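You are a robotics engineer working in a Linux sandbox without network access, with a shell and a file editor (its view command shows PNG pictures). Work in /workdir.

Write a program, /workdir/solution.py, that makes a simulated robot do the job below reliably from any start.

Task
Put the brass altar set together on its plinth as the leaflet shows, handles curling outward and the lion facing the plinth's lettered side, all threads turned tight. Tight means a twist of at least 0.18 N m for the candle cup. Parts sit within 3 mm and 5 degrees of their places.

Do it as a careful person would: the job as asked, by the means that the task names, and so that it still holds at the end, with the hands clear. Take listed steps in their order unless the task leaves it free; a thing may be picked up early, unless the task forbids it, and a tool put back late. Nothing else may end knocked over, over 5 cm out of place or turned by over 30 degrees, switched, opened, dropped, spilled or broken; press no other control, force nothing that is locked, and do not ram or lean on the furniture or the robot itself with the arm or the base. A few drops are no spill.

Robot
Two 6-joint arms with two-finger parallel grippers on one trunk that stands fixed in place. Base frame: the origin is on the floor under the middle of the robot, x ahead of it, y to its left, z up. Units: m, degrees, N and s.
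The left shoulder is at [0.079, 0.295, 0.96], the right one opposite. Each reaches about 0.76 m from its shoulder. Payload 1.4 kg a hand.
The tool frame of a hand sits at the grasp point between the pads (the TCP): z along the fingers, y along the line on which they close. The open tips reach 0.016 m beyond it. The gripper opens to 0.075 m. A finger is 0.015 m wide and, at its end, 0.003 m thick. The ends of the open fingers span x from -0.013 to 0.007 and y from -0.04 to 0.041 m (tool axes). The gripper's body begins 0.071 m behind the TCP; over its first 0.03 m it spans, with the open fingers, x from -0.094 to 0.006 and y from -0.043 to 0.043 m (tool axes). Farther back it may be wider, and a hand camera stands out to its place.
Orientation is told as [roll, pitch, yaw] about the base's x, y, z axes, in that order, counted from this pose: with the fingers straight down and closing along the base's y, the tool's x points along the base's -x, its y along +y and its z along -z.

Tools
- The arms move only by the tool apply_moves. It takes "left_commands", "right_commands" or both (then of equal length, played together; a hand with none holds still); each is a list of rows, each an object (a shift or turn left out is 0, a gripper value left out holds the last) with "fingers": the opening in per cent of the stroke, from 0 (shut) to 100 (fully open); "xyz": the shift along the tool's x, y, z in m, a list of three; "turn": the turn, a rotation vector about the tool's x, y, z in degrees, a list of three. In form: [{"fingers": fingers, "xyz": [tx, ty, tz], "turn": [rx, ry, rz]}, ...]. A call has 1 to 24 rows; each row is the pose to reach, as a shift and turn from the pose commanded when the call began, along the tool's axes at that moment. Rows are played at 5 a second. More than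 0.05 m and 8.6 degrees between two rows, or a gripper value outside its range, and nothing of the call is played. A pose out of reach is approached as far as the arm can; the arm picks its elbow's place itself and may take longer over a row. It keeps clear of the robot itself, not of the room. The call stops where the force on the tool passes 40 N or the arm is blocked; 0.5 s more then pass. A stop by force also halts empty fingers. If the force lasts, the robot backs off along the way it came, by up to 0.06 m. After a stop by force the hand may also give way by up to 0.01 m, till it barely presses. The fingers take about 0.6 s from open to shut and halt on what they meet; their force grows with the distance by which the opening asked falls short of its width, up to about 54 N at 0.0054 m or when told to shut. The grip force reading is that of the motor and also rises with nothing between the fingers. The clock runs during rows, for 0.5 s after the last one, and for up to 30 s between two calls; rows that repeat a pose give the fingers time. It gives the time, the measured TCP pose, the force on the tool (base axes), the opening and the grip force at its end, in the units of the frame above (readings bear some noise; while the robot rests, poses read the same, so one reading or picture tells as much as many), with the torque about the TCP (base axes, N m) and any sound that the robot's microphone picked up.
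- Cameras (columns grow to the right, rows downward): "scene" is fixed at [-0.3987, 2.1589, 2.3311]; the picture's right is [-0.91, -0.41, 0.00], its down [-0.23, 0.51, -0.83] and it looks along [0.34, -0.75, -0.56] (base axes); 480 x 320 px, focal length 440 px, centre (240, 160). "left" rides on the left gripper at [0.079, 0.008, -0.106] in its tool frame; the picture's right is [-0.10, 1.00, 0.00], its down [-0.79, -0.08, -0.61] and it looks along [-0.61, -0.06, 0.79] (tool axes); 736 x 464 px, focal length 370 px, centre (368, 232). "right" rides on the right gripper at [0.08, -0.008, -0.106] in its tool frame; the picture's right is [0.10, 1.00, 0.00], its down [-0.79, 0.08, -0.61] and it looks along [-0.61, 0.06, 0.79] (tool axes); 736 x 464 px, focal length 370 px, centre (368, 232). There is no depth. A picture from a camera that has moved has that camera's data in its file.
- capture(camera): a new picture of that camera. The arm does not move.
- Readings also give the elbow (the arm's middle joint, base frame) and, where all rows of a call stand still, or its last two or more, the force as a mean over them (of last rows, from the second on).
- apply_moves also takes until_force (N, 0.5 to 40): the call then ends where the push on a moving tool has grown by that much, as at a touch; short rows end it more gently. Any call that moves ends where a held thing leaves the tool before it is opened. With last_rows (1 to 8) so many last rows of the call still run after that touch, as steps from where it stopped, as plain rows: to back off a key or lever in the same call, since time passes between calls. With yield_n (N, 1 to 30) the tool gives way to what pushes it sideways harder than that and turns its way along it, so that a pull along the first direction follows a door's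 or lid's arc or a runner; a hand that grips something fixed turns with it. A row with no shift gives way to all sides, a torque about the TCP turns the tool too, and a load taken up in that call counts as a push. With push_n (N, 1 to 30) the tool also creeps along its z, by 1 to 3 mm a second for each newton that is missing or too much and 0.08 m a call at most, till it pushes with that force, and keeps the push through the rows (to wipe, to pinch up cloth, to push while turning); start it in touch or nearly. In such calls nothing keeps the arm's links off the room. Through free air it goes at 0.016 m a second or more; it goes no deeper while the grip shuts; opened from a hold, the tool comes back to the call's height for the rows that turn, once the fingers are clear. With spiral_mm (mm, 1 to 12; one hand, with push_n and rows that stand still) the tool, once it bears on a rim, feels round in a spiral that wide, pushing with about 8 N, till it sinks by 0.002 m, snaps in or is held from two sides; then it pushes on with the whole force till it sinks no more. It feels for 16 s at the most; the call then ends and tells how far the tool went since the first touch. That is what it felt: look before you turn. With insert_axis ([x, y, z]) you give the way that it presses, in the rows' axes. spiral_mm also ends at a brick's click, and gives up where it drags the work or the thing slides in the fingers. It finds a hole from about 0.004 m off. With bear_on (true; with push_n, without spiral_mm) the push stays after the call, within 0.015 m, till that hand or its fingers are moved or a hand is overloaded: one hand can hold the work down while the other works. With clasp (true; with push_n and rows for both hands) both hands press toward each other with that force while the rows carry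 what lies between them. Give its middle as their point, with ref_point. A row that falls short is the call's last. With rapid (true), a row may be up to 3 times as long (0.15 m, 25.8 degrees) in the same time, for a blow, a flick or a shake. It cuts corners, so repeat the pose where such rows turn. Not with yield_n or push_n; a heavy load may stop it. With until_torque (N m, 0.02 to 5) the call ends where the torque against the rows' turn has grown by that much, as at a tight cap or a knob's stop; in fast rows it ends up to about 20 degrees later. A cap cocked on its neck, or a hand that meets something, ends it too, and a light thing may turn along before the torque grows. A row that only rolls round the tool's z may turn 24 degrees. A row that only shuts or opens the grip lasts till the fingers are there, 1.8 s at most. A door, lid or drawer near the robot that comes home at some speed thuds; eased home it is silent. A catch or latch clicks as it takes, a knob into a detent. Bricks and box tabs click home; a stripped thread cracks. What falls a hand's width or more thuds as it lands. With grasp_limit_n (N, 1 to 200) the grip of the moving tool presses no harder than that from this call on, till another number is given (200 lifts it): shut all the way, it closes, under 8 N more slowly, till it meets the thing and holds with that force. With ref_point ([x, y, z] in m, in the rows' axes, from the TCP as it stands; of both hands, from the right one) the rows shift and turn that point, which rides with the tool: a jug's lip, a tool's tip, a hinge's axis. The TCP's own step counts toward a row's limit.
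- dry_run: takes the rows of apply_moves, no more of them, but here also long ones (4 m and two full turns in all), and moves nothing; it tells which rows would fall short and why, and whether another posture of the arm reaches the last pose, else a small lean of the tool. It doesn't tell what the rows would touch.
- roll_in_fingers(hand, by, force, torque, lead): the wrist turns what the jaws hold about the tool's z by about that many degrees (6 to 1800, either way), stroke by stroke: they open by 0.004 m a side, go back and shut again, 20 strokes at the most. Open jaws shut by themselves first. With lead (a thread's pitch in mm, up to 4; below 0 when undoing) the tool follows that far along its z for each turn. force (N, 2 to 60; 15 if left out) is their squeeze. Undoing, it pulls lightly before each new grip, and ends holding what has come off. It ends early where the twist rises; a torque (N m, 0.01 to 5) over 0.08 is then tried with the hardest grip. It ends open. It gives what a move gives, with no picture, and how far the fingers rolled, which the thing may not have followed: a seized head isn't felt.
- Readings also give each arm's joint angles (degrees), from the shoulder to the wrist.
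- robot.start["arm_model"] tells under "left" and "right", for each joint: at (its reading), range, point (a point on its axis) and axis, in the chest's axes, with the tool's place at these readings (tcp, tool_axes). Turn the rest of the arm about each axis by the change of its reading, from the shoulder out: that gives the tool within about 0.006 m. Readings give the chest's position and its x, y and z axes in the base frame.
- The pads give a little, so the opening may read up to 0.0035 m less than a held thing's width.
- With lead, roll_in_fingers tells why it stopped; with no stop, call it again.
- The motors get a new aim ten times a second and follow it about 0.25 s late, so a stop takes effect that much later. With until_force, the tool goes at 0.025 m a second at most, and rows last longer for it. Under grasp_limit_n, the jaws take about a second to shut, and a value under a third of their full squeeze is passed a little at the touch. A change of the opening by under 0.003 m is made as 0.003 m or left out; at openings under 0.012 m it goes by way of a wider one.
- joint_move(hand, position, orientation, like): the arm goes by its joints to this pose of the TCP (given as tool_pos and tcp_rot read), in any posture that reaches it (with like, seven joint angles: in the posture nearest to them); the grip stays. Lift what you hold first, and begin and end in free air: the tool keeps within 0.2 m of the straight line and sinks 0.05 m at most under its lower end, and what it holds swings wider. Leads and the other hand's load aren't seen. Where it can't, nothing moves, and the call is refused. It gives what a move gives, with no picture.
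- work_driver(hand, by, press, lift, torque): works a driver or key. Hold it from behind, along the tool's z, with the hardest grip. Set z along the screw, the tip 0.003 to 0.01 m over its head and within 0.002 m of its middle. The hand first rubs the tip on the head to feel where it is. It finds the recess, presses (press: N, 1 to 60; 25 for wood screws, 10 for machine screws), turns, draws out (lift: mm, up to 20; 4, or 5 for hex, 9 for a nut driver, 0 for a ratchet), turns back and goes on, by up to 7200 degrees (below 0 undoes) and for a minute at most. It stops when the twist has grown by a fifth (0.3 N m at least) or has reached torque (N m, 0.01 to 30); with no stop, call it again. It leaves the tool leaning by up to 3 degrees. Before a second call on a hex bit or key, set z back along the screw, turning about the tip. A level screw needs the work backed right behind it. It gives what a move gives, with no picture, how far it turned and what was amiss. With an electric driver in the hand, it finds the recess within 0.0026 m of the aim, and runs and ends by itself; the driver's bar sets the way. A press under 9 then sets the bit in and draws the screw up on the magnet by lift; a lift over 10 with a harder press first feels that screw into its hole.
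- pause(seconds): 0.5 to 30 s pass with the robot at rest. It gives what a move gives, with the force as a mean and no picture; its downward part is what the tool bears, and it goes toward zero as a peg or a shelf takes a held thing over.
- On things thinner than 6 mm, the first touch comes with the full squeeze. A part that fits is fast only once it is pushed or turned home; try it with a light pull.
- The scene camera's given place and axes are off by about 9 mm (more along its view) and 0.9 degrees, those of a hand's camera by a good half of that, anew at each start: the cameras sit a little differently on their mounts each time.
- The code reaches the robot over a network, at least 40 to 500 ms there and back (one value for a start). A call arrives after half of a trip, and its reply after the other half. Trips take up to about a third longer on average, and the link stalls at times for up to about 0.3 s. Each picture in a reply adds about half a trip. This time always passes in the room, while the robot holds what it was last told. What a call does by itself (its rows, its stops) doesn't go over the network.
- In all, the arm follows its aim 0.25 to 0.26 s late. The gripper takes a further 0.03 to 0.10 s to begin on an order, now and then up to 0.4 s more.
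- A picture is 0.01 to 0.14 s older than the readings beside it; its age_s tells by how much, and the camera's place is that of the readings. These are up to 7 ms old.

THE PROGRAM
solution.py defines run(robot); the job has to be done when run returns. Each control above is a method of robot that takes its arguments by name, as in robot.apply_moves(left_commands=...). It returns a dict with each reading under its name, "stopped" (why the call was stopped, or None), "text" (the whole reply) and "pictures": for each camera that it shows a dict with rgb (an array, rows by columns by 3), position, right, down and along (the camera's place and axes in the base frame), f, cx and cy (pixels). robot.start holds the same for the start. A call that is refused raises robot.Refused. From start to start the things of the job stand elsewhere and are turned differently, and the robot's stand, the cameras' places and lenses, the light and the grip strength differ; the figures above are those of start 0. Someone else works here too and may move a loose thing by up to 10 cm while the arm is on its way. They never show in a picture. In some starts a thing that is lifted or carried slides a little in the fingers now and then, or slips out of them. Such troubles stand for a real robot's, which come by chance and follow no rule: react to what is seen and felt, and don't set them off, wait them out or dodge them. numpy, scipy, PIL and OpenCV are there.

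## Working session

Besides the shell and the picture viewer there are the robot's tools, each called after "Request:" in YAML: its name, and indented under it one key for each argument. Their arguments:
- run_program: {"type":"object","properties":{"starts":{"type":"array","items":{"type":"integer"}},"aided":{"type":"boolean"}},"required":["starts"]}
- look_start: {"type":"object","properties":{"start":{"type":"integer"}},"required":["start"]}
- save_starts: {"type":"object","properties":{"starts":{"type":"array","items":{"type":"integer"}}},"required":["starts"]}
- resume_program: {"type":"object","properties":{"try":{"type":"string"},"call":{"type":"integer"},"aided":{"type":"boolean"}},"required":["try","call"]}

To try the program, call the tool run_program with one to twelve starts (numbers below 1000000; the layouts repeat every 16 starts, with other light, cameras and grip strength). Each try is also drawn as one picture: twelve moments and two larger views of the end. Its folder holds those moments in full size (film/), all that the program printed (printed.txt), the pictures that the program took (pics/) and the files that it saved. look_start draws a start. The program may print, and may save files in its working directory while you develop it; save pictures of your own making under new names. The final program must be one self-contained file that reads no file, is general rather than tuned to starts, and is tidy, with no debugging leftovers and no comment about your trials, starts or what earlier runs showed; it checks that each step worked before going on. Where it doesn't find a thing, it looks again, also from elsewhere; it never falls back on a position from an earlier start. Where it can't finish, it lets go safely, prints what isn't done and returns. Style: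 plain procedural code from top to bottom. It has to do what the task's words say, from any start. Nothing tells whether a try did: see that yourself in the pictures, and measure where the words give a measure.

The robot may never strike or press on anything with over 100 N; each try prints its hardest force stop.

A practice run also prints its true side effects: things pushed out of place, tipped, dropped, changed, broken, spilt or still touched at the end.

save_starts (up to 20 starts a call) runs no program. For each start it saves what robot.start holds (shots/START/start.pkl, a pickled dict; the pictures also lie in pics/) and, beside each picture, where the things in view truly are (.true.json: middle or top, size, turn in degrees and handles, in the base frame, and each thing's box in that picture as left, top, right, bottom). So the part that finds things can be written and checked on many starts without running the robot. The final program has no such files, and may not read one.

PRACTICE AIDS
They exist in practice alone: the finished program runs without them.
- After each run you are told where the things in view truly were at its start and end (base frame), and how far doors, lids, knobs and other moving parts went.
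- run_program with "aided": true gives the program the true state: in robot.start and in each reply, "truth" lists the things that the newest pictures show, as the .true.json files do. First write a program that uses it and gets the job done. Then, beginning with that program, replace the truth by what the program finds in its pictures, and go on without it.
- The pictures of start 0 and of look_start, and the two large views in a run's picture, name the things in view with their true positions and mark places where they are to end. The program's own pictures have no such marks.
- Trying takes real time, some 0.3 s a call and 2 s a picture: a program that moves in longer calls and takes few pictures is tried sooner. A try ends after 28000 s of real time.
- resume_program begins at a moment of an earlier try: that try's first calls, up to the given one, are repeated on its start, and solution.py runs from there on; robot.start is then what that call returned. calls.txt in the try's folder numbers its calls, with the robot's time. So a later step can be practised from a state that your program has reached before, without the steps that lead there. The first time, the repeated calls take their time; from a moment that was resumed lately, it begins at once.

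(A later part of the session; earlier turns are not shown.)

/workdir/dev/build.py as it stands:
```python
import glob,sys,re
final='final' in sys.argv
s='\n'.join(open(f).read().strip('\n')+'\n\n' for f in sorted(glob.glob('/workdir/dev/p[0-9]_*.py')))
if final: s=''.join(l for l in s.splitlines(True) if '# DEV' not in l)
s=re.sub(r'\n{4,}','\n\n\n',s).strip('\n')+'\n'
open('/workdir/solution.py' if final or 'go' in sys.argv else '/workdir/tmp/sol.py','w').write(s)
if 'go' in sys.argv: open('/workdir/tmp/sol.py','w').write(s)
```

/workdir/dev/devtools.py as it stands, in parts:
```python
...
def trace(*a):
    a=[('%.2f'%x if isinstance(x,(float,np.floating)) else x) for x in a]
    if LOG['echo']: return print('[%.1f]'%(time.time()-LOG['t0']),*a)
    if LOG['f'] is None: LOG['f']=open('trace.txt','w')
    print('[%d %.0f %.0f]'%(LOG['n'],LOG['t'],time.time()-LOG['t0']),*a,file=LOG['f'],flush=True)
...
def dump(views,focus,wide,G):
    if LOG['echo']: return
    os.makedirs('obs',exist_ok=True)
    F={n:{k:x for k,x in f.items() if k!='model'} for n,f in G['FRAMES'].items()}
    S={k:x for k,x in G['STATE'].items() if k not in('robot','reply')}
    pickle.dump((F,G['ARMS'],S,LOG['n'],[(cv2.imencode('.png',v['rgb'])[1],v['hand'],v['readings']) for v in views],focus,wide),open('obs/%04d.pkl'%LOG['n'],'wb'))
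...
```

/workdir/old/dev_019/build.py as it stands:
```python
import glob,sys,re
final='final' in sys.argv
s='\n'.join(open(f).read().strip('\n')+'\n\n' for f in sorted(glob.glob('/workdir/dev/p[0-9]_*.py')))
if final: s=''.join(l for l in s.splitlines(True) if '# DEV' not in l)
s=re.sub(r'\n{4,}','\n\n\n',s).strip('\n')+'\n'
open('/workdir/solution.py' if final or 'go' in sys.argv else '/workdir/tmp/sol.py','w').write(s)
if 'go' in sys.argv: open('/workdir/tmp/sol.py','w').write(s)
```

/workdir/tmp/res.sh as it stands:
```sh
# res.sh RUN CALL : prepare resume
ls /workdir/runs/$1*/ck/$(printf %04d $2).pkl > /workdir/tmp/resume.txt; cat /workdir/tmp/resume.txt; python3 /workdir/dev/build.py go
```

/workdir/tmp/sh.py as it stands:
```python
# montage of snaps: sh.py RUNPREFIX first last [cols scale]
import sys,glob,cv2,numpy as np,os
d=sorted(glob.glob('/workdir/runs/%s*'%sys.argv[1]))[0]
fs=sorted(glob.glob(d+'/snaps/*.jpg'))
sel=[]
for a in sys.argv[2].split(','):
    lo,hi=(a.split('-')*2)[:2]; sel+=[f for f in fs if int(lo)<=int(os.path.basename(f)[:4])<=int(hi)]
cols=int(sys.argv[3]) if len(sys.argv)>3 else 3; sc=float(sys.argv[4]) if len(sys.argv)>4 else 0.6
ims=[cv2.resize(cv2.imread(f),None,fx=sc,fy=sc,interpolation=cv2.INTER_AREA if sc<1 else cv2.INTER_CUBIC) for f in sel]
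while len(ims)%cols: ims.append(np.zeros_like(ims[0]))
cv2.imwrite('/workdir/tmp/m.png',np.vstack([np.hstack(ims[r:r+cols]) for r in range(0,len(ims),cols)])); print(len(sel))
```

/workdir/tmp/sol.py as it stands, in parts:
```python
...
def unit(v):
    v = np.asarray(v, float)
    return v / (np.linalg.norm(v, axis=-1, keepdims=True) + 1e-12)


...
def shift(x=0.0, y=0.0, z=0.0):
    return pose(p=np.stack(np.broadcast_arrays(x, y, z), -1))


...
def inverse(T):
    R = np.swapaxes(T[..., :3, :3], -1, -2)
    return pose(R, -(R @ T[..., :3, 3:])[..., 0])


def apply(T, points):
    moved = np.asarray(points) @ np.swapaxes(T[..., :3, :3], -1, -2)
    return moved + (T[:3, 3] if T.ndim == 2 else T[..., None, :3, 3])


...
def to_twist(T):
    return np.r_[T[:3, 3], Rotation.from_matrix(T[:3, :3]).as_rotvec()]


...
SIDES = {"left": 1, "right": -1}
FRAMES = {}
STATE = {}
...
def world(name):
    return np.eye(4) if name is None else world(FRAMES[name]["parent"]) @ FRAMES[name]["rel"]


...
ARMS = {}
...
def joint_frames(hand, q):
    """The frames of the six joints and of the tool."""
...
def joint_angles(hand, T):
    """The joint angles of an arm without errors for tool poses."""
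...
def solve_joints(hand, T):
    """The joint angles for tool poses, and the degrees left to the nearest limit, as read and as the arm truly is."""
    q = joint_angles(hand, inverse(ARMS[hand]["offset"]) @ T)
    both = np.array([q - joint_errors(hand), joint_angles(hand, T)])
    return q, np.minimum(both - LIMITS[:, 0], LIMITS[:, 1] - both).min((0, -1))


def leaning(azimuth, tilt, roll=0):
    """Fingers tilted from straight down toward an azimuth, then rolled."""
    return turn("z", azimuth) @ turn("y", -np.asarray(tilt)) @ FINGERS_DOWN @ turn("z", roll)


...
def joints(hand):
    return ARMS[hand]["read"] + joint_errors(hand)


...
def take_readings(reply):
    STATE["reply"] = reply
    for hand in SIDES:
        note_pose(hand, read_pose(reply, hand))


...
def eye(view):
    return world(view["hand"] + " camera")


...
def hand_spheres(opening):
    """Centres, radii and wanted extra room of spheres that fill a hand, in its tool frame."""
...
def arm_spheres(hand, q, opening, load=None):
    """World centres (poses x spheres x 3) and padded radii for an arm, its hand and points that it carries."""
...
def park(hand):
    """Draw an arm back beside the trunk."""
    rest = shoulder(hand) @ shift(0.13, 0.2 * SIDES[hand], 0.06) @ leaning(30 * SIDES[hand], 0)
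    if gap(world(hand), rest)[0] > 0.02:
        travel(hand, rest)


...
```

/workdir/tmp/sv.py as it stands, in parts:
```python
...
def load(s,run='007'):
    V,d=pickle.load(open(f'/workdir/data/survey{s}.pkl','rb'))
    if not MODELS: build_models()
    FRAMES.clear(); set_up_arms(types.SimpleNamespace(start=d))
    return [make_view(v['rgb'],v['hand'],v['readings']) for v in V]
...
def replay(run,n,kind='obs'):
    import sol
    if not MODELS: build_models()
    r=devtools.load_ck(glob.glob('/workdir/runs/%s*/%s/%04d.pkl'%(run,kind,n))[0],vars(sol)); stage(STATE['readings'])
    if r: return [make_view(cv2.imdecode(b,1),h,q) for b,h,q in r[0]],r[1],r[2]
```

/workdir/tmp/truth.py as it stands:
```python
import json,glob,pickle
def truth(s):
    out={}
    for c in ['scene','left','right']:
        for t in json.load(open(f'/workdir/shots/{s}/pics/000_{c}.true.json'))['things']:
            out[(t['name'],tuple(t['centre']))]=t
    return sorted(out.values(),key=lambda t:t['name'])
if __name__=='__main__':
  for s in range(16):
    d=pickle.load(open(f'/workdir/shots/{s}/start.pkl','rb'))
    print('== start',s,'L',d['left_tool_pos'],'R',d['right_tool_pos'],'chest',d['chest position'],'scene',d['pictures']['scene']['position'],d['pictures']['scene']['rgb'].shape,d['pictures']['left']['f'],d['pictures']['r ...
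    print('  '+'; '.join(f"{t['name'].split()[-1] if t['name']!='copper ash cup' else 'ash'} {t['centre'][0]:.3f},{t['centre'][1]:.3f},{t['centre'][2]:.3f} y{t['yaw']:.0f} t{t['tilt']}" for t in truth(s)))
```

```bash
cd /workdir; ls runs/026_start18 runs/026_start18/film; sed -n '150,162p' runs/026_start18/calls.txt | cut -c1-400; sed -n '108,125p' runs/026_start18/calls.log | cut -c1-150; python3 tmp/sh.py 026_start18 150-240 3 0.8
```

```text
runs/026_start18:
calls.log
calls.txt
ck
film
film.png
obs
pics
printed.txt
snaps
solution.py
trace.txt

runs/026_start18/film:
00_0s.png
01_64s.png
02_89s.png
03_139s.png
04_195s.png
05_246s.png
06_339s.png
07_418s.png
08_572s.png
09_783s.png
10_869s.png
11_974s.png
150 223.5 s apply_moves
151 228.1 s apply_moves
152 228.1 s capture
153 228.2 s capture
154 233.3 s apply_moves
155 234.1 s apply_moves
156 234.2 s capture
157 234.3 s capture
158 236.1 s apply_moves
159 236.9 s apply_moves
160 237.7 s apply_moves
161 238.5 s apply_moves
162 239.3 s apply_moves
149 right 19 [-4.0, -1.4, -0.4] [-0.02, 0.03, 0.01] [20.9, 50.0, 0.0, 55.5, 52.5, 45.6, -62.1] 0.0135 
150 left 2 [0.3, 0.6, 0.3] [-0.02, 0.04, 0.01] [-58.0, -6.7, 0.0, 90.9, 76.6, 89.8, -29.6] 0.0159 
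151 left 24 [-0.7, -0.8, 1.2] [0.01, 0.05, 0.01] [57.8, 27.6, 0.0, 85.2, 42.7, 145.0, -18.6] 0.0159 
154 right 1 [-1.0, 0.6, 0.2] [-0.03, 0.0, -0.02] [20.9, 50.1, 0.0, 55.4, 52.5, 45.6, -62.1] 0.0135 
155 right 1 [-2.0, -0.5, -1.2] [-0.03, 0.03, 0.02] [20.9, 50.1, 0.0, 55.4, 52.5, 45.6, -62.1] 0.0135 
158 right 1 [-1.0, -1.2, -0.6] [-0.01, 0.02, 0.0] [20.9, 50.1, 0.0, 55.4, 52.5, 45.6, -62.1] 0.0135 
159 right 1 [-0.8, -0.5, -1.3] [-0.02, 0.0, -0.01] [20.9, 50.1, 0.0, 55.4, 52.5, 45.6, -62.1] 0.0135 
160 right 1 [-2.4, -0.3, -0.3] [-0.03, -0.01, 0.01] [20.9, 50.1, 0.0, 55.4, 52.5, 45.6, -62.1] 0.0135 
161 right 1 [-0.7, -1.3, -0.7] [-0.02, -0.02, -0.02] [20.9, 50.1, 0.0, 55.4, 52.5, 45.6, -62.1] 0.0135 
162 right 1 [-1.6, -1.0, -0.9] [-0.02, 0.02, -0.01] [20.9, 50.1, 0.0, 55.4, 52.5, 45.6, -62.1] 0.0135 
163 right 1 [-1.0, 0.0, -0.9] [-0.02, 0.02, 0.01] [20.9, 50.1, 0.0, 55.4, 52.5, 45.6, -62.1] 0.0135 
164 right 1 [-0.6, -0.5, -0.1] [-0.04, -0.02, 0.0] [20.9, 50.1, 0.0, 55.4, 52.5, 45.6, -62.1] 0.0135 
165 right 1 [-1.4, -0.9, -0.3] [-0.02, -0.03, 0.01] [20.9, 50.1, 0.0, 55.4, 52.5, 45.5, -62.1] 0.0135 
166 right 1 [-1.1, -0.2, -0.5] [-0.05, 0.0, 0.01] [20.9, 50.1, 0.0, 55.4, 52.5, 45.5, -62.1] 0.0135 
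167 right 1 [-0.2, 0.1, -1.0] [-0.03, -0.01, -0.03] [20.9, 50.1, 0.0, 55.4, 52.5, 45.5, -62.0] 0.0135 
168 right 1 [-1.0, 0.0, 0.1] [0.0, 0.0, 0.01] [20.9, 50.1, 0.0, 55.4, 52.5, 45.5, -62.0] 0.0135 
169 right 1 [-1.0, 0.3, 0.4] [-0.02, 0.02, 0.05] [20.9, 50.1, 0.0, 55.4, 52.5, 45.5, -62.0] 0.0135 
170 right 1 [-0.4, -1.0, -0.7] [-0.02, 0.01, -0.01] [20.9, 50.1, 0.0, 55.4, 52.5, 45.5, -62.0] 0.0135 
10
```

View /workdir/tmp/m.png

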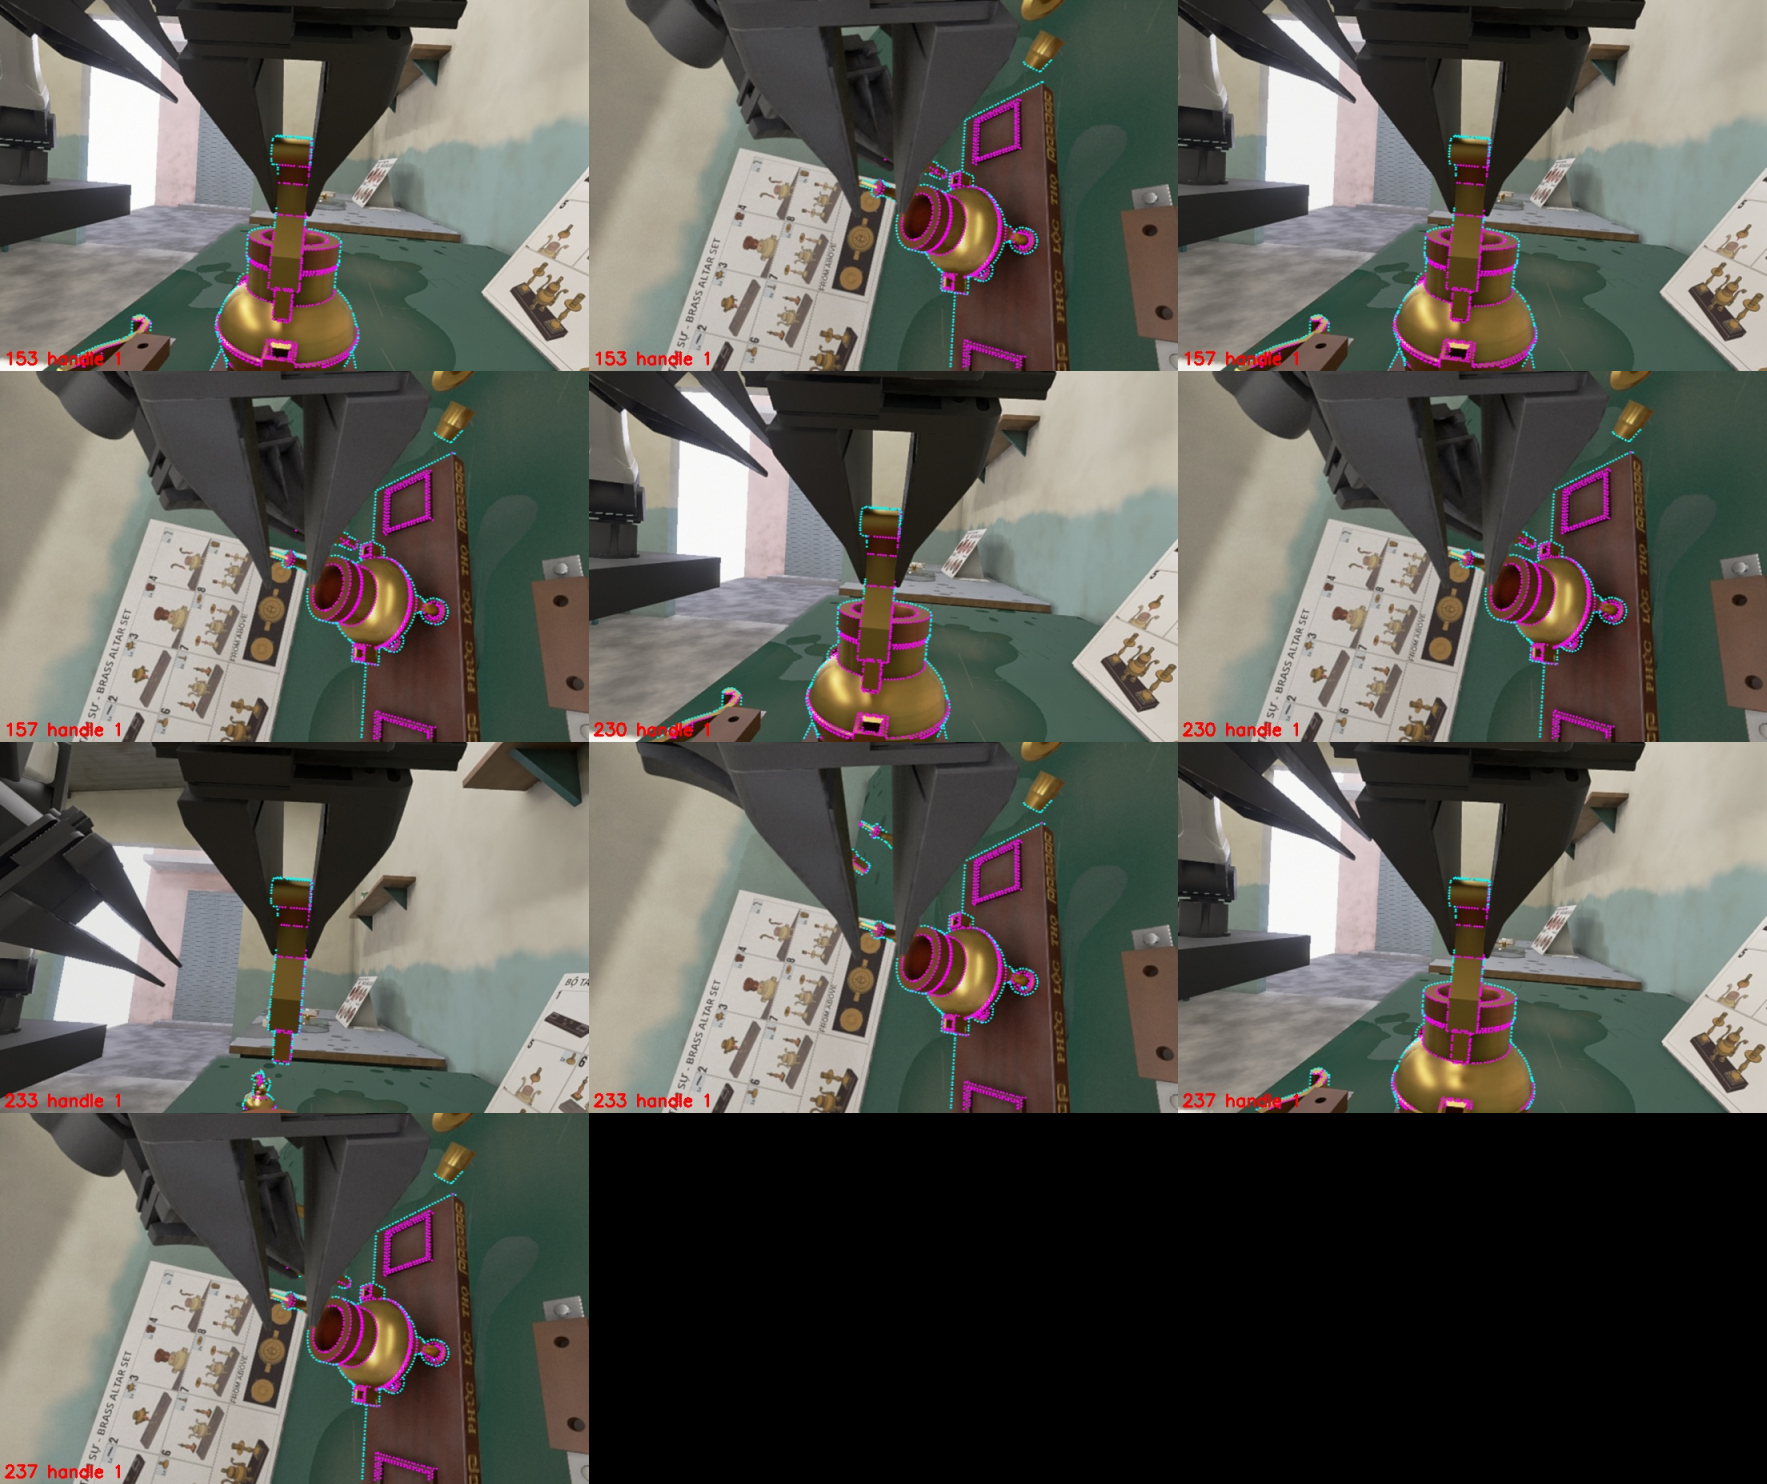

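```bash
cd /workdir; cat > tmp/exp.py <<'E'
R=STATE['robot']
def room2():
    a=arm_spheres('right',joints('right')[None],ARMS['right']['opening']); b=arm_spheres('left',joints('left')[None],ARMS['left']['opening'])
    d=np.linalg.norm(a[0][0][:,None]-b[0][0],axis=2)-a[1][:,None]-b[1]
    i,j=np.unravel_index(d.argmin(),d.shape); return round(d.min()*1e3,1),int(i),int(j),apply(inverse(world('right')),a[0][0][i])*1e3,apply(inverse(world('left')),b[0][0][j])*1e3
def rows(h,dz,d=None):
    v=ARMS[h]['pose'][:3,:3].T@(np.array([0,0,dz]) if d is None else d); return [dict(xyz=v.tolist())]
trace('room',*room2())
r=R.dry_run(right_commands=rows('right',-0.03)); trace(r['text'][:900]); trace(list(r.keys()))
r=R.apply_moves(right_commands=rows('right',-0.0035)); take_readings(r); trace(r['text'][:900])
for k in range(8):
    away=unit((world('left')-world('right'))[:3,3])
    r=R.apply_moves(left_commands=rows('left',0,away*0.005)); take_readings(r); trace('left',r['text'][:200]); trace('room',*room2())
    r=R.dry_run(right_commands=[rows('right',z)[0] for z in (-0.003,-0.01,-0.02,-0.03)]); trace(r['text'][:600])
E
touch tmp/exp_on; ls runs/026_start18/obs/0157.pkl > tmp/resume.txt; sed -i 's#^#/workdir/#' tmp/resume.txt; cat tmp/resume.txt; python3 dev/build.py go
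```

```text
/workdir/runs/026_start18/obs/0157.pkl
```

Request:
resume_program:
  try: "026_start18"
  call: 157

```text
start 18: the program ran to its end; ended at 245 s after 18 calls; force stops 0; side effects: brass ear is still touched; picture: runs/027_start18/film.png
truly, at the start (base frame, m): wooden plinth middle [0.528, 0.021, 0.757], turned -90.0 degrees; brass censer middle [0.597, 0.304, 0.788], turned -102.0 degrees; copper ash cup middle [0.698, 0.071, 0.763], turned 158.0 degrees; lion lid middle [0.486, 0.383, 0.771], turned -107.0 degrees; curled handle middle [0.368, 0.083, 0.747], turned 157.0 degrees; brass candlestick middle [0.662, -0.047, 0.806], turned 53.0 degrees; drip pan middle [0.579, -0.316, 0.748], turned -99.0 degrees; curled handle middle [0.402, -0.097, 0.747], turned -102.0 degrees; brass candlestick middle [0.723, -0.246, 0.806], turned -12.0 degrees; drip pan middle [0.469, -0.306, 0.748], turned -19.0 degrees; candle cup middle [0.465, 0.241, 0.755], turned 86.0 degrees; candle cup middle [0.476, -0.206, 0.755], turned 34.0 degrees
truly, at the end (base frame, m): wooden plinth middle [0.528, 0.021, 0.757], turned -90.0 degrees; brass censer middle [0.529, 0.02, 0.815], turned -91.0 degrees; copper ash cup middle [0.529, 0.02, 0.853], turned 159.0 degrees; curled handle middle [0.368, 0.083, 0.747], turned 157.0 degrees; brass candlestick middle [0.662, -0.047, 0.806], turned 53.0 degrees; drip pan middle [0.579, -0.316, 0.748], turned -99.0 degrees; curled handle middle [0.528, -0.034, 0.889], turned -91.0 degrees; brass candlestick middle [0.723, -0.246, 0.806], turned -12.0 degrees; drip pan middle [0.469, -0.306, 0.748], turned -19.0 degrees; candle cup middle [0.465, 0.241, 0.755], turned 86.0 degrees; candle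 cup middle [0.476, -0.206, 0.755], turned 34.0 degrees; leaflet middle [0.881, 0.09, 0.873], turned -99.0 degrees
```

```bash
cd /workdir; rm tmp/exp_on; cat runs/027_start18/trace.txt
```

```text
[157 0 223] room 33.10 5 10 [ -86.98  142.06 -275.24] [ -86.69   14.22 -166.3 ]
[158 0 226] right hand would fall short: row 1 (row 1: the arm would meet the other arm; short by 0.03 m and 0.0 degrees; no clear posture reaches the last pose from here; it does with the tool turned by [0.0, -10.0, -11.0] degrees about the base axes)
[158 0 226] ['stopped', 'text', 'right hand would fall short', 'pictures']
[159 238 227] time: 237.9
left_tool_pos: [0.4057, 0.0226, 0.9932]
left_tcp_rot: [58.2, -8.9, -68.5]
left_ft_force: [0.4, 0.3, -0.2]
left_ft_torque: [0.03, 0.01, 0.01]
left_opening: 0.0159
left_grasp_force: 0.0
left_joint angles: [57.8, 27.6, 0.0, 85.2, 42.7, 145.1, -18.7]
left_elbow: [0.136, 0.1798, 1.1941]
right_tool_pos: [0.531, -0.0253, 0.9103]
right_tcp_rot: [-2.4, -48.5, 93.1]
right_ft_force: [-1.5, -0.5, -0.4]
right_ft_torque: [-0.02, 0.0, -0.03]
right_opening: 0.0135
right_grasp_force: 59.7
right_joint angles: [20.9, 50.1, 0.0, 55.4, 52.5, 45.6, -62.1]
right_elbow: [0.2682, -0.221, 1.1291]
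right hand out of reach, approached as far as the arm can: row 1 (row 1: the arm would meet the other arm; short by 0.003 m and 0.0 degrees)
right joints allow a turn about the tool's z of: [0.0, -50.0]
chest position: [-0.0001, -0.0001, 0.9601]
chest axes: [[1.0, 0.0, 0.0], [0.0, 1.0, 0.0], [0.0, 0.0, 1.0]]

[160 239 228] left time: 238.7
left_tool_pos: [0.4057, 0.0226, 0.9932]
left_tcp_rot: [58.2, -8.9, -68.5]
left_ft_force: [-0.8, -0.7, 0.6]
left_ft_torque: [-0.01, 0.02, -0.03]
left_opening: 0.0159
left_grasp_force: 0.1
l
[160 239 228] room 33.00 5 10 [ -86.99  142.05 -275.28] [ -86.69   14.22 -166.3 ]
[161 239 228] right hand would fall short: row 2, 3, 4 (row 2: the arm would meet the other arm; short by 0.01 m and 0.0 degrees; no clear posture reaches the last pose from here; it does with the tool turned by [0.0, -10.0, -11.0] degrees about the base axes)
[162 240 229] left time: 239.6
left_tool_pos: [0.4057, 0.0226, 0.9932]
left_tcp_rot: [58.2, -8.9, -68.5]
left_ft_force: [-0.4, -0.2, -0.5]
left_ft_torque: [0.03, 0.02, -0.02]
left_opening: 0.0159
left_grasp_force: 0.1
l
[162 240 229] room 33.00 5 10 [ -86.85  142.18 -274.85] [ -86.69   14.22 -166.3 ]
[163 240 230] right hand would fall short: row 2, 3, 4 (row 2: the arm would meet the other arm; short by 0.01 m and 0.0 degrees; no clear posture reaches the last pose from here; it does with the tool turned by [0.0, -10.0, -11.0] degrees about the base axes)
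[164 240 231] left time: 240.4
left_tool_pos: [0.4057, 0.0226, 0.9932]
left_tcp_rot: [58.2, -8.9, -68.5]
left_ft_force: [0.9, -0.8, 0.5]
left_ft_torque: [0.04, 0.04, -0.02]
left_opening: 0.0159
left_grasp_force: 0.0
lef
[164 240 231] room 33.00 5 10 [ -86.85  142.18 -274.85] [ -86.69   14.22 -166.3 ]
[165 240 231] right hand would fall short: row 2, 3, 4 (row 2: the arm would meet the other arm; short by 0.01 m and 0.0 degrees; no clear posture reaches the last pose from here; it does with the tool turned by [0.0, -10.0, -11.0] degrees about the base axes)
[166 241 232] left time: 241.3
left_tool_pos: [0.4057, 0.0226, 0.9932]
left_tcp_rot: [58.2, -8.8, -68.5]
left_ft_force: [-0.3, 0.6, 0.7]
left_ft_torque: [-0.04, 0.03, -0.01]
left_opening: 0.0159
left_grasp_force: 0.1
le
[166 241 232] room 32.90 5 10 [ -86.85  142.18 -274.85] [ -86.69   14.22 -166.3 ]
[167 241 232] right hand would fall short: row 2, 3, 4 (row 2: the arm would meet the other arm; short by 0.01 m and 0.0 degrees; no clear posture reaches the last pose from here; it does with the tool turned by [0.0, -10.0, -11.0] degrees about the base axes)
[168 242 233] left time: 242.1
left_tool_pos: [0.4057, 0.0226, 0.9931]
left_tcp_rot: [58.2, -8.8, -68.5]
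left_ft_force: [-0.2, 1.3, 1.0]
left_ft_torque: [0.01, 0.02, 0.0]
left_opening: 0.0159
left_grasp_force: 0.1
left_
[168 242 233] room 32.90 5 10 [ -86.89  142.17 -274.88] [ -86.69   14.22 -166.3 ]
[169 242 233] right hand would fall short: row 2, 3, 4 (row 2: the arm would meet the other arm; short by 0.01 m and 0.0 degrees; no clear posture reaches the last pose from here; it does with the tool turned by [0.0, -10.0, -11.0] degrees about the base axes)
[170 243 234] left time: 243.0
left_tool_pos: [0.4057, 0.0226, 0.9931]
left_tcp_rot: [58.2, -8.8, -68.5]
left_ft_force: [0.1, 0.9, 0.1]
left_ft_torque: [-0.01, 0.04, -0.01]
left_opening: 0.0159
left_grasp_force: 0.0
lef
[170 243 234] room 32.90 5 10 [ -86.89  142.17 -274.88] [ -86.69   14.22 -166.3 ]
[171 243 234] right hand would fall short: row 2, 3, 4 (row 2: the arm would meet the other arm; short by 0.01 m and 0.0 degrees; no clear posture reaches the last pose from here; it does with the tool turned by [0.0, -10.0, -11.0] degrees about the base axes)
[172 244 235] left time: 243.8
left_tool_pos: [0.4057, 0.0226, 0.9931]
left_tcp_rot: [58.2, -8.8, -68.5]
left_ft_force: [0.2, 0.2, -0.2]
left_ft_torque: [-0.03, 0.04, 0.02]
left_opening: 0.0159
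left_grasp_force: 0.0
lef
[172 244 235] room 32.90 5 10 [ -86.89  142.17 -274.88] [ -86.69   14.22 -166.3 ]
[173 244 236] right hand would fall short: row 2, 3, 4 (row 2: the arm would meet the other arm; short by 0.01 m and 0.0 degrees; no clear posture reaches the last pose from here; it does with the tool turned by [0.0, -10.0, -11.0] degrees about the base axes)
[174 245 237] left time: 244.8
left_tool_pos: [0.4057, 0.0226, 0.9931]
left_tcp_rot: [58.2, -8.8, -68.5]
left_ft_force: [-0.2, 0.2, 0.5]
left_ft_torque: [-0.01, 0.02, 0.02]
left_opening: 0.0159
left_grasp_force: 0.0
lef
[174 245 237] room 32.90 5 10 [ -86.89  142.17 -274.88] [ -86.69   14.22 -166.3 ]
[175 245 237] right hand would fall short: row 2, 3, 4 (row 2: the arm would meet the other arm; short by 0.01 m and 0.0 degrees; no clear posture reaches the last pose from here; it does with the tool turned by [0.0, -10.0, -11.0] degrees about the base axes)
```

```bash
cd /workdir; cat > tmp/t20.py <<'E'
from sv import *
replay('026_start18',157)
def room2(qs):
    a=arm_spheres('right',qs['right'][None],ARMS['right']['opening']); b=arm_spheres('left',qs['left'][None],ARMS['left']['opening'])
    d=np.linalg.norm(a[0][0][:,None]-b[0][0],axis=2)-a[1][:,None]-b[1]
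    Tr,Tl=[joint_frames(h,qs[h])[-1] for h in('right','left')]
    seen=set()
    for k in np.argsort(d.ravel())[:400]:
        i,j=np.unravel_index(k,d.shape)
        key=(min(i,12) if i<12 else 12+(i>len(a[1])-30),min(j,12) if j<12 else 12+(j>len(b[1])-30))
        if key in seen: continue
        seen.add(key); print(round(d[i,j]*1e3,1),i,j,apply(inverse(Tr),a[0][0][i])*1e3,apply(inverse(Tl),b[0][0][j])*1e3)
room2({h:joints(h) for h in SIDES}); print()
for h in SIDES: ARMS[h]['offset']=np.eye(4)
room2({h:ARMS[h]['read'] for h in SIDES})
E
python3 tmp/t20.py
```

```text
33.2 5 10 [ -86.66  141.93 -275.56] [ -86.75   14.05 -166.3 ]
36.0 6 10 [ -87.45  103.3  -256.69] [ -86.75   14.05 -166.3 ]
36.3 94 81 [-78.  30. -76.] [-66.82  21.26 -50.  ]
39.7 94 94 [-78.  30. -76.] [-78.  30. -76.]
41.5 5 9 [ -86.66  141.93 -275.56] [ -63.89   35.57 -186.18]
44.1 4 10 [ -85.86  180.56 -294.44] [ -86.75   14.05 -166.3 ]
48.0 6 9 [ -87.45  103.3  -256.69] [ -63.89   35.57 -186.18]
48.2 4 9 [ -85.86  180.56 -294.44] [ -63.89   35.57 -186.18]
51.8 7 10 [ -88.24   64.68 -237.81] [ -86.75   14.05 -166.3 ]
60.9 81 71 [-66.83  20.06 -50.  ] [-51.4   18.05 -36.  ]
66.1 7 9 [ -88.24   64.68 -237.81] [ -63.89   35.57 -186.18]
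66.2 3 10 [ -85.07  219.18 -313.32] [ -86.75   14.05 -166.3 ]
66.3 3 9 [ -85.07  219.18 -313.32] [ -63.89   35.57 -186.18]
68.1 11 94 [ -44.     0.  -166.3] [-78.  30. -76.]
71.7 2 10 [ -37.25  261.57 -292.92] [ -86.75   14.05 -166.3 ]
72.3 81 94 [-66.83  20.06 -50.  ] [-78.  30. -76.]
74.4 7 94 [ -88.24   64.68 -237.81] [-78.  30. -76.]
74.4 5 8 [ -86.66  141.93 -275.56] [ -25.25   57.04 -209.56]
75.6 8 94 [ -89.03   26.05 -218.93] [-78.  30. -76.]
75.7 4 8 [ -85.86  180.56 -294.44] [ -25.25   57.04 -209.56]
76.1 5 11 [ -86.66  141.93 -275.56] [ -44.     0.  -166.3]
77.2 8 10 [ -89.03   26.05 -218.93] [ -86.75   14.05 -166.3 ]
78.8 2 9 [ -37.25  261.57 -292.92] [ -63.89   35.57 -186.18]
79.7 6 11 [ -87.45  103.3  -256.69] [ -44.     0.  -166.3]
83.2 4 11 [ -85.86  180.56 -294.44] [ -44.     0.  -166.3]
83.6 6 8 [ -87.45  103.3  -256.69] [ -25.25   57.04 -209.56]

27.7 4 10 [ -90.08  179.   -294.41] [ -86.66   14.31 -166.3 ]
30.8 5 10 [ -89.96  140.31 -275.63] [ -86.66   14.31 -166.3 ]
39.0 3 10 [ -90.21  217.68 -313.18] [ -86.66   14.31 -166.3 ]
40.7 2 10 [ -43.82  261.36 -292.2 ] [ -86.66   14.31 -166.3 ]
43.4 4 9 [ -90.08  179.   -294.41] [ -63.57   35.99 -185.73]
47.4 6 10 [ -89.83  101.63 -256.86] [ -86.66   14.31 -166.3 ]
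49.7 5 9 [ -89.96  140.31 -275.63] [ -63.57   35.99 -185.73]
50.2 3 9 [ -90.21  217.68 -313.18] [ -63.57   35.99 -185.73]
58.2 2 9 [ -43.82  261.36 -292.2 ] [ -63.57   35.99 -185.73]
61.6 6 94 [ -89.83  101.63 -256.86] [-78.  30. -76.]
61.6 94 47 [-78.  30. -76.] [-31.95  12.4  -12.  ]
62.8 7 94 [ -89.7    62.94 -238.08] [-78.  30. -76.]
67.4 6 9 [ -89.83  101.63 -256.86] [ -63.57   35.99 -185.73]
72.3 4 11 [ -90.08  179.   -294.41] [ -44.     0.  -166.3]
73.5 7 10 [ -89.7    62.94 -238.08] [ -86.66   14.31 -166.3 ]
73.7 5 94 [ -89.96  140.31 -275.63] [-78.  30. -76.]
73.9 2 11 [ -43.82  261.36 -292.2 ] [ -44.     0.  -166.3]
75.2 5 11 [ -89.96  140.31 -275.63] [ -44.     0.  -166.3]
76.9 8 94 [ -89.58   24.26 -219.31] [-78.  30. -76.]
80.1 94 94 [-78.  30. -76.] [-78.  30. -76.]
80.1 3 11 [ -90.21  217.68 -313.18] [ -44.     0.  -166.3]
80.5 1 10 [   3.2   316.17 -276.03] [ -86.66   14.31 -166.3 ]
81.9 81 27 [-66.83  20.06 -50.  ] [-13.54  10.14   4.  ]
82.3 4 112 [ -90.08  179.   -294.41] [ -44.    0. -166.]
82.4 4 8 [ -90.08  179.   -294.41] [ -24.69   57.57 -208.6 ]
84.1 2 112 [ -43.82  261.36 -292.2 ] [ -44.    0. -166.]
84.2 3 8 [ -90.21  217.68 -313.18] [ -24.69   57.57 -208.6 ]
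86.9 11 94 [ -44.     0.  -166.3] [-78.  30. -76.]
88.4 7 81 [ -89.7    62.94 -238.08] [-66.83  21.26 -50.  ]
88.4 6 11 [ -89.83  101.63 -256.86] [ -44.     0.  -166.3]
90.2 3 112 [ -90.21  217.68 -313.18] [ -44.    0. -166.]
90.7 5 8 [ -89.96  140.31 -275.63] [ -24.69   57.57 -208.6 ]
91.9 11 81 [ -44.     0.  -166.3] [-66.83  21.26 -50.  ]
93.3 6 90 [ -89.83  101.63 -256.86] [-78. -30. -76.]
93.4 7 9 [ -89.7    62.94 -238.08] [ -63.57   35.99 -185.73]
95.1 8 81 [ -89.58   24.26 -219.31] [-66.83  21.26 -50.  ]
95.1 2 8 [ -43.82  261.36 -292.2 ] [ -24.69   57.57 -208.6 ]
```

View /workdir/runs/026_start18/film/05_246s.png

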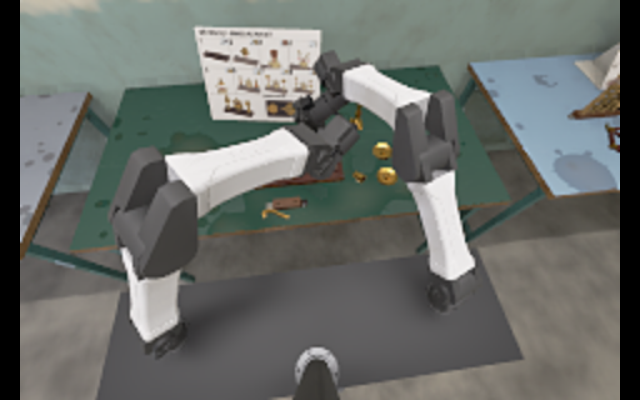

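```bash
cd /workdir; cat > tmp/exp.py <<'E'
import pickle,re
R=STATE['robot']
for h in SIDES: park(h)
for h in SIDES:
    FRAMES[h]['drift']=np.zeros(6); FRAMES[h+' arm']['drift']=np.zeros(6)
take_readings(STATE['reply'])
rnd=np.random.default_rng(1)
def sph(h,T): 
    p,r=arm_spheres(h,joint_angles(h,T)[None],ARMS[h]['opening']); return p[0],r
def room(Tl,Tr):
    (a,ra),(b,rb)=sph('left',Tl),sph('right',Tr); return (np.linalg.norm(a[:,None]-b,axis=2)-ra[:,None]-rb).min()
def rand(h):
    while True:
        T=shift(rnd.uniform(0.3,0.62),rnd.uniform(-0.15,0.15),rnd.uniform(0.85,1.08))@leaning(rnd.uniform(-130,130),rnd.uniform(0,100),rnd.uniform(-100,100))
        if solve_joints(h,T)[1]>8: return T
def row(h,T):
    x=to_twist(inverse(ARMS[h]['pose'])@T); return dict(xyz=x[:3].tolist(),turn=np.degrees(x[3:]).tolist())
out=[]
for k in range(500):
    while True:
        Tl,Tr=rand('left'),rand('right')
        if not -0.03<room(Tl,Tr)<0.0: continue
        d=unit(np.array([0,-1,0])+0.5*rnd.normal(size=3))*0.16
        far=shift(*d)@Tr
        if min(solve_joints('right',shift(*(d*s))@Tr)[1] for s in(0.3,0.6,1))>5 and room(Tl,far)>0.085: break
    ql=joint_angles('left',Tl); qf=joint_angles('right',far)
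    L=[joint_frames('left',ARMS['left']['read']+(ql-ARMS['left']['read'])*s)[-1] for s in np.linspace(0,1,7)[1:]]
    Q=[joint_frames('right',ARMS['right']['read']+(qf-ARMS['right']['read'])*s)[-1] for s in np.linspace(0,1,7)[1:]]
    lr=[row('left',T) for T in L]+[row('left',Tl)]*7; rr=[{}]*6+[row('right',T) for T in Q]+[row('right',Tr)]
    try: r=R.dry_run(left_commands=lr,right_commands=rr)
    except R.Refused as e: trace('refused',str(e)[:200]); continue
    out.append((Tl,Tr,d,r['text']))
    if k<12: trace(r['text'][:400])
pickle.dump((out,{h:ARMS[h]['opening'] for h in SIDES},STATE['chest']),open('probe.pkl','wb'))
E
touch tmp/exp_on; bash tmp/res.sh 026_start18 28
```

```text
/workdir/runs/026_start18/ck/0028.pkl
```

Request:
resume_program:
  try: "026_start18"
  call: 28

```text
start 18: the program ran to its end; ended at 102 s after 502 calls; force stops 0; side effects: none; picture: runs/028_start18/film.png
truly, at the start (base frame, m): wooden plinth middle [0.528, 0.021, 0.757], turned -90.0 degrees; brass censer middle [0.597, 0.304, 0.788], turned -102.0 degrees; copper ash cup middle [0.698, 0.071, 0.763], turned 158.0 degrees; lion lid middle [0.486, 0.383, 0.771], turned -107.0 degrees; curled handle middle [0.368, 0.083, 0.747], turned 157.0 degrees; brass candlestick middle [0.662, -0.047, 0.806], turned 53.0 degrees; drip pan middle [0.579, -0.316, 0.748], turned -99.0 degrees; curled handle middle [0.402, -0.097, 0.747], turned -102.0 degrees; brass candlestick middle [0.723, -0.246, 0.806], turned -12.0 degrees; drip pan middle [0.469, -0.306, 0.748], turned -19.0 degrees; candle cup middle [0.465, 0.241, 0.755], turned 86.0 degrees; candle cup middle [0.476, -0.206, 0.755], turned 34.0 degrees
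truly, at the end (base frame, m): wooden plinth middle [0.528, 0.021, 0.757], turned -90.0 degrees; brass censer middle [0.597, 0.304, 0.788], turned -102.0 degrees; copper ash cup middle [0.698, 0.071, 0.763], turned 158.0 degrees; lion lid middle [0.486, 0.383, 0.771], turned -107.0 degrees; curled handle middle [0.368, 0.083, 0.747], turned 157.0 degrees; brass candlestick middle [0.662, -0.047, 0.806], turned 53.0 degrees; drip pan middle [0.579, -0.316, 0.748], turned -99.0 degrees; curled handle middle [0.402, -0.097, 0.747], turned -102.0 degrees; brass candlestick middle [0.723, -0.246, 0.806], turned -12.0 degrees; drip pan middle [0.469, -0.306, 0.748], turned -19.0 degrees; candle cup middle [0.465, 0.241, 0.755], turned 86.0 degrees; candle cup middle [0.476, -0.206, 0.755], turned 34.0 degrees
```

```bash
cd /workdir; rm -f tmp/exp_on; ls runs/028_start18; cut -c1-420 runs/028_start18/trace.txt | head -30
```

```text
calls.log
calls.txt
film
film.png
pics
printed.txt
probe.pkl
solution.py
trace.txt
[31 37 31] every row is in reach
[32 37 31] every row is in reach
[33 37 32] right hand would fall short: row 13 (row 13: the arm would meet the other arm; short by 0.004 m and 0.0 degrees; another posture of the arm reaches the last pose)
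[34 37 32] every row is in reach
[35 37 32] every row is in reach
[36 37 32] every row is in reach
[37 37 33] every row is in reach
[38 37 33] every row is in reach
[39 37 33] every row is in reach
[40 37 33] right hand would fall short: row 13 (row 13: the arm would meet the other arm; short by 0.006 m and 0.0 degrees; another posture of the arm reaches the last pose)
[41 37 34] every row is in reach
[42 37 34] right hand would fall short: row 13 (row 13: the arm would meet the other arm; short by 0.064 m and 0.0 degrees; another posture of the arm reaches the last pose)
```

```bash
cd /workdir; cat > tmp/t21.py <<'E'
from sv import *
import re,collections
replay('026_start18',28,'ck')
out,op,chest=pickle.load(open('runs/028_start18/probe.pkl','rb'))
for h in SIDES: ARMS[h]['offset']=np.eye(4)
print(op,collections.Counter(re.sub(r'[\d.]+','#',o[3])[:110] for o in out).most_common(8))
def groups(h,T):
    p,r=arm_spheres(h,joint_angles(h,T)[None],op[h]); p=p[0]; c=hand_spheres(op[h])[0]
    g=np.r_[[0]*3,[1]*6,[2]*3,np.where(c[:,2]>-0.06,3,np.where(c[:,0]>0.01,5,4))]
    return p,r,g
N=['upper','fore','wrist','finger','palm','cam']
def table(Tl,Tr):
    (a,ra,ga),(b,rb,gb)=groups('left',Tl),groups('right',Tr); d=np.linalg.norm(a[:,None]-b,axis=2)-ra[:,None]-rb
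    M=np.array([[d[ga==i][:,gb==j].min() for j in range(6)] for i in range(6)]); return np.minimum(M,M.T)*1e3
free=[];edge=[]
for Tl,Tr,d,t in out:
    if t.startswith('every'): free.append(table(Tl,Tr))
    else:
        m=re.match(r'right hand would fall short: row 13 \(row 13: the arm would meet the other arm; short by ([\d.]+) m',t)
        if m: edge.append((table(Tl,shift(*unit(d)*float(m[1]))@Tr),Tl,shift(*unit(d)*float(m[1]))@Tr))
F=np.array(free+[e[0] for e in edge]); print(len(free),len(edge)); print(N); print(F.min(0).round())
for M,_,_ in sorted(edge,key=lambda e:-e[0].min())[:40]:
    k=[(round(M[i,j]),N[i],N[j]) for i in range(6) for j in range(i,6)]; print(sorted(k)[:5])
E
python3 tmp/t21.py
```

```text
{'left': 0.075, 'right': 0.075} [('every row is in reach', 349), ('right hand would fall short: row # (row #: the arm would meet the other arm; short by # m and # degrees; anoth', 130), ('left hand would fall short: row #, #, #, #, #, #, #, # (row #: joint # at its end (# is at the shoulder); shor', 5), ('right hand would fall short: row #, # (row #: joint # at its end (# is at the shoulder); short by # m and # de', 4), ("right hand would fall short: row #, # (row #: the arm would meet the robot's body; short by # m and # degrees;", 3), ('left hand would fall short: row # (row #: joint # at its end (# is at the shoulder); short by # m and # degree', 2), ("right hand would fall short: row # (row #: the arm would meet the robot's body; short by # m and # degrees; an", 2), ('right hand would fall short: row #, #, # (row #: the arm would meet the other arm; short by # m and # degrees;', 1)]
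349 130
['upper', 'fore', 'wrist', 'finger', 'palm', 'cam']
[[249.  65.  17.  22.  -9.  71.]
 [ 65.   1. -10. -14. -15. -15.]
 [ 17. -10. -18. -19. -25. -20.]
 [ 22. -14. -19. -17. -30. -28.]
 [ -9. -15. -25. -30. -29. -29.]
 [ 71. -15. -20. -28. -29. -22.]]
[(45, 'fore', 'palm'), (47, 'fore', 'finger'), (62, 'upper', 'palm'), (71, 'upper', 'finger'), (102, 'fore', 'wrist')]
[(27, 'fore', 'finger'), (42, 'fore', 'palm'), (52, 'upper', 'palm'), (53, 'upper', 'finger'), (122, 'fore', 'wrist')]
[(20, 'fore', 'palm'), (32, 'fore', 'finger'), (33, 'fore', 'wrist'), (43, 'finger', 'cam'), (51, 'upper', 'wrist')]
[(17, 'wrist', 'finger'), (62, 'finger', 'palm'), (65, 'fore', 'finger'), (76, 'wrist', 'palm'), (85, 'palm', 'palm')]
[(16, 'fore', 'wrist'), (20, 'wrist', 'wrist'), (30, 'wrist', 'palm'), (37, 'palm', 'palm'), (54, 'palm', 'cam')]
[(15, 'wrist', 'finger'), (20, 'fore', 'palm'), (22, 'fore', 'finger'), (26, 'wrist', 'palm'), (67, 'finger', 'palm')]
[(14, 'wrist', 'finger'), (26, 'finger', 'palm'), (60, 'wrist', 'palm'), (66, 'finger', 'finger'), (87, 'palm', 'palm')]
[(14, 'wrist', 'palm'), (16, 'wrist', 'finger'), (23, 'finger', 'palm'), (41, 'finger', 'finger'), (46, 'palm', 'palm')]
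[(13, 'wrist', 'finger'), (32, 'wrist', 'palm'), (42, 'fore', 'palm'), (45, 'fore', 'finger'), (57, 'fore', 'cam')]
[(13, 'wrist', 'cam'), (44, 'palm', 'cam'), (65, 'palm', 'palm'), (70, 'finger', 'palm'), (73, 'finger', 'cam')]
[(12, 'fore', 'wrist'), (27, 'wrist', 'wrist'), (49, 'wrist', 'palm'), (59, 'palm', 'palm'), (61, 'fore', 'palm')]
[(12, 'wrist', 'palm'), (22, 'wrist', 'finger'), (44, 'finger', 'palm'), (58, 'palm', 'palm'), (63, 'finger', 'finger')]
[(11, 'wrist', 'finger'), (12, 'fore', 'finger'), (21, 'finger', 'palm'), (57, 'fore', 'palm'), (57, 'wrist', 'palm')]
[(10, 'fore', 'wrist'), (15, 'wrist', 'wrist'), (25, 'wrist', 'palm'), (46, 'finger', 'cam'), (49, 'palm', 'cam')]
[(10, 'fore', 'wrist'), (12, 'wrist', 'palm'), (19, 'wrist', 'wrist'), (22, 'palm', 'palm'), (24, 'wrist', 'finger')]
[(10, 'fore', 'finger'), (20, 'fore', 'palm'), (32, 'wrist', 'finger'), (49, 'finger', 'palm'), (75, 'fore', 'wrist')]
[(9, 'wrist', 'palm'), (14, 'finger', 'palm'), (25, 'finger', 'finger'), (28, 'wrist', 'finger'), (40, 'palm', 'palm')]
[(9, 'wrist', 'finger'), (45, 'wrist', 'palm'), (51, 'finger', 'palm'), (66, 'finger', 'cam'), (88, 'finger', 'finger')]
[(9, 'fore', 'wrist'), (19, 'wrist', 'wrist'), (45, 'wrist', 'palm'), (56, 'fore', 'palm'), (61, 'palm', 'palm')]
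[(9, 'fore', 'finger'), (13, 'wrist', 'finger'), (62, 'finger', 'palm'), (74, 'wrist', 'palm'), (77, 'fore', 'palm')]
[(9, 'wrist', 'finger'), (27, 'wrist', 'palm'), (50, 'palm', 'cam'), (55, 'finger', 'palm'), (64, 'palm', 'palm')]
[(9, 'wrist', 'palm'), (10, 'wrist', 'finger'), (29, 'finger', 'palm'), (29, 'palm', 'palm'), (55, 'finger', 'finger')]
[(9, 'wrist', 'finger'), (19, 'finger', 'palm'), (20, 'palm', 'palm'), (40, 'wrist', 'palm'), (46, 'finger', 'cam')]
[(9, 'fore', 'wrist'), (27, 'fore', 'palm'), (33, 'wrist', 'wrist'), (37, 'wrist', 'palm'), (47, 'palm', 'palm')]
[(8, 'wrist', 'finger'), (23, 'cam', 'cam'), (24, 'wrist', 'palm'), (36, 'palm', 'cam'), (51, 'finger', 'cam')]
[(8, 'fore', 'wrist'), (9, 'wrist', 'palm'), (19, 'palm', 'palm'), (20, 'wrist', 'wrist'), (36, 'wrist', 'finger')]
[(8, 'wrist', 'finger'), (27, 'fore', 'finger'), (35, 'fore', 'palm'), (38, 'wrist', 'palm'), (43, 'finger', 'palm')]
[(8, 'wrist', 'finger'), (13, 'wrist', 'palm'), (23, 'finger', 'palm'), (36, 'palm', 'palm'), (43, 'finger', 'finger')]
[(7, 'wrist', 'palm'), (24, 'wrist', 'finger'), (48, 'finger', 'palm'), (58, 'palm', 'palm'), (77, 'wrist', 'wrist')]
[(7, 'wrist', 'finger'), (10, 'fore', 'finger'), (15, 'fore', 'palm'), (30, 'finger', 'palm'), (62, 'wrist', 'palm')]
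[(7, 'wrist', 'palm'), (31, 'wrist', 'finger'), (45, 'finger', 'palm'), (55, 'palm', 'palm'), (68, 'wrist', 'wrist')]
[(7, 'wrist', 'palm'), (16, 'wrist', 'finger'), (20, 'finger', 'palm'), (45, 'finger', 'finger'), (48, 'palm', 'palm')]
[(6, 'wrist', 'wrist'), (10, 'wrist', 'cam'), (21, 'palm', 'cam'), (28, 'wrist', 'palm'), (48, 'fore', 'wrist')]
[(6, 'wrist', 'wrist'), (17, 'wrist', 'palm'), (23, 'fore', 'wrist'), (44, 'fore', 'palm'), (46, 'fore', 'fore')]
[(6, 'wrist', 'finger'), (16, 'fore', 'finger'), (22, 'finger', 'palm'), (54, 'finger', 'cam'), (61, 'fore', 'palm')]
[(6, 'wrist', 'palm'), (18, 'wrist', 'finger'), (43, 'palm', 'cam'), (49, 'finger', 'palm'), (58, 'palm', 'palm')]
[(6, 'wrist', 'wrist'), (16, 'fore', 'wrist'), (16, 'wrist', 'palm'), (33, 'palm', 'palm'), (51, 'finger', 'palm')]
[(5, 'fore', 'palm'), (10, 'wrist', 'palm'), (22, 'fore', 'finger'), (30, 'wrist', 'finger'), (33, 'wrist', 'wrist')]
[(5, 'wrist', 'palm'), (10, 'palm', 'palm'), (17, 'wrist', 'wrist'), (18, 'finger', 'palm'), (40, 'finger', 'finger')]
[(5, 'wrist', 'finger'), (45, 'fore', 'finger'), (45, 'fore', 'palm'), (46, 'wrist', 'palm'), (54, 'finger', 'palm')]
```

```bash
cd /workdir; cat >> tmp/t21.py <<'E'
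print()
def near(Tl,Tr,kk=(0,1)):
    res=[]
    for h,T,g,U in (('left',Tl,'right',Tr),('right',Tr,'left',Tl)):
        F=joint_frames(h,joint_angles(h,T))[2]; b,rb,gb=groups(g,U); p=apply(inverse(F),b)
        for x in (0.0,0.04,0.08,0.12):
            d=np.linalg.norm(p-[x,0,0.04],axis=1)-rb; res.append((d.min(),x,p[d.argmin()]*1e3,rb[d.argmin()]*1e3))
    return min(res,key=lambda r:r[0])
for M,Tl,Tr in sorted(edge,key=lambda e:-e[0].min())[:6]: print(M.min().round(),near(Tl,Tr))
print(sorted([(round(n[0]*1e3),n[1],n[2].round().tolist(),n[3].round()) for n in [near(o[0],o[1]) for o in out if o[3].startswith('every')]])[:12])
E
python3 tmp/t21.py | tail -8
```

```text
45.0 (np.float64(0.095131079440224), 0.04, array([  28.53, -116.83,   60.26]), np.float64(24.0))
27.0 (np.float64(0.07332895497129467), 0.0, array([-24.68,  66.94,  87.55]), np.float64(12.41))
20.0 (np.float64(0.07533938632027673), 0.12, array([165.25, -88.37,  36.69]), np.float64(24.0))
17.0 (np.float64(0.15326829709363493), 0.12, array([196.46,   0.73, 174.39]), np.float64(1.35))
16.0 (np.float64(0.1416251007992244), 0.12, array([ 277.62, -105.4 ,   42.34]), np.float64(48.0))
15.0 (np.float64(0.15837427373840707), 0.12, array([266.58,  20.86, 146.49]), np.float64(24.0))
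[(31, 0.12, [127.0, -33.0, 18.0], np.float64(9.0)), (40, 0.12, [130.0, -50.0, 73.0], np.float64(20.0)), (41, 0.12, [168.0, 67.0, 7.0], np.float64(48.0)), (44, 0.12, [109.0, -91.0, 33.0], np.float64(48.0)), (53, 0.08, [98.0, -61.0, 77.0], np.float64(20.0)), (55, 0.12, [153.0, 70.0, 56.0], np.float64(24.0)), (56, 0.12, [164.0, 65.0, 56.0], np.float64(24.0)), (63, 0.12, [177.0, 58.0, 55.0], np.float64(20.0)), (66, 0.12, [145.0, -96.0, -16.0], np.float64(48.0)), (66, 0.12, [152.0, -71.0, 46.0], np.float64(12.0)), (66, 0.12, [176.0, -68.0, 62.0], np.float64(24.0)), (71, 0.12, [194.0, 44.0, 2.0], np.float64(24.0))]
```

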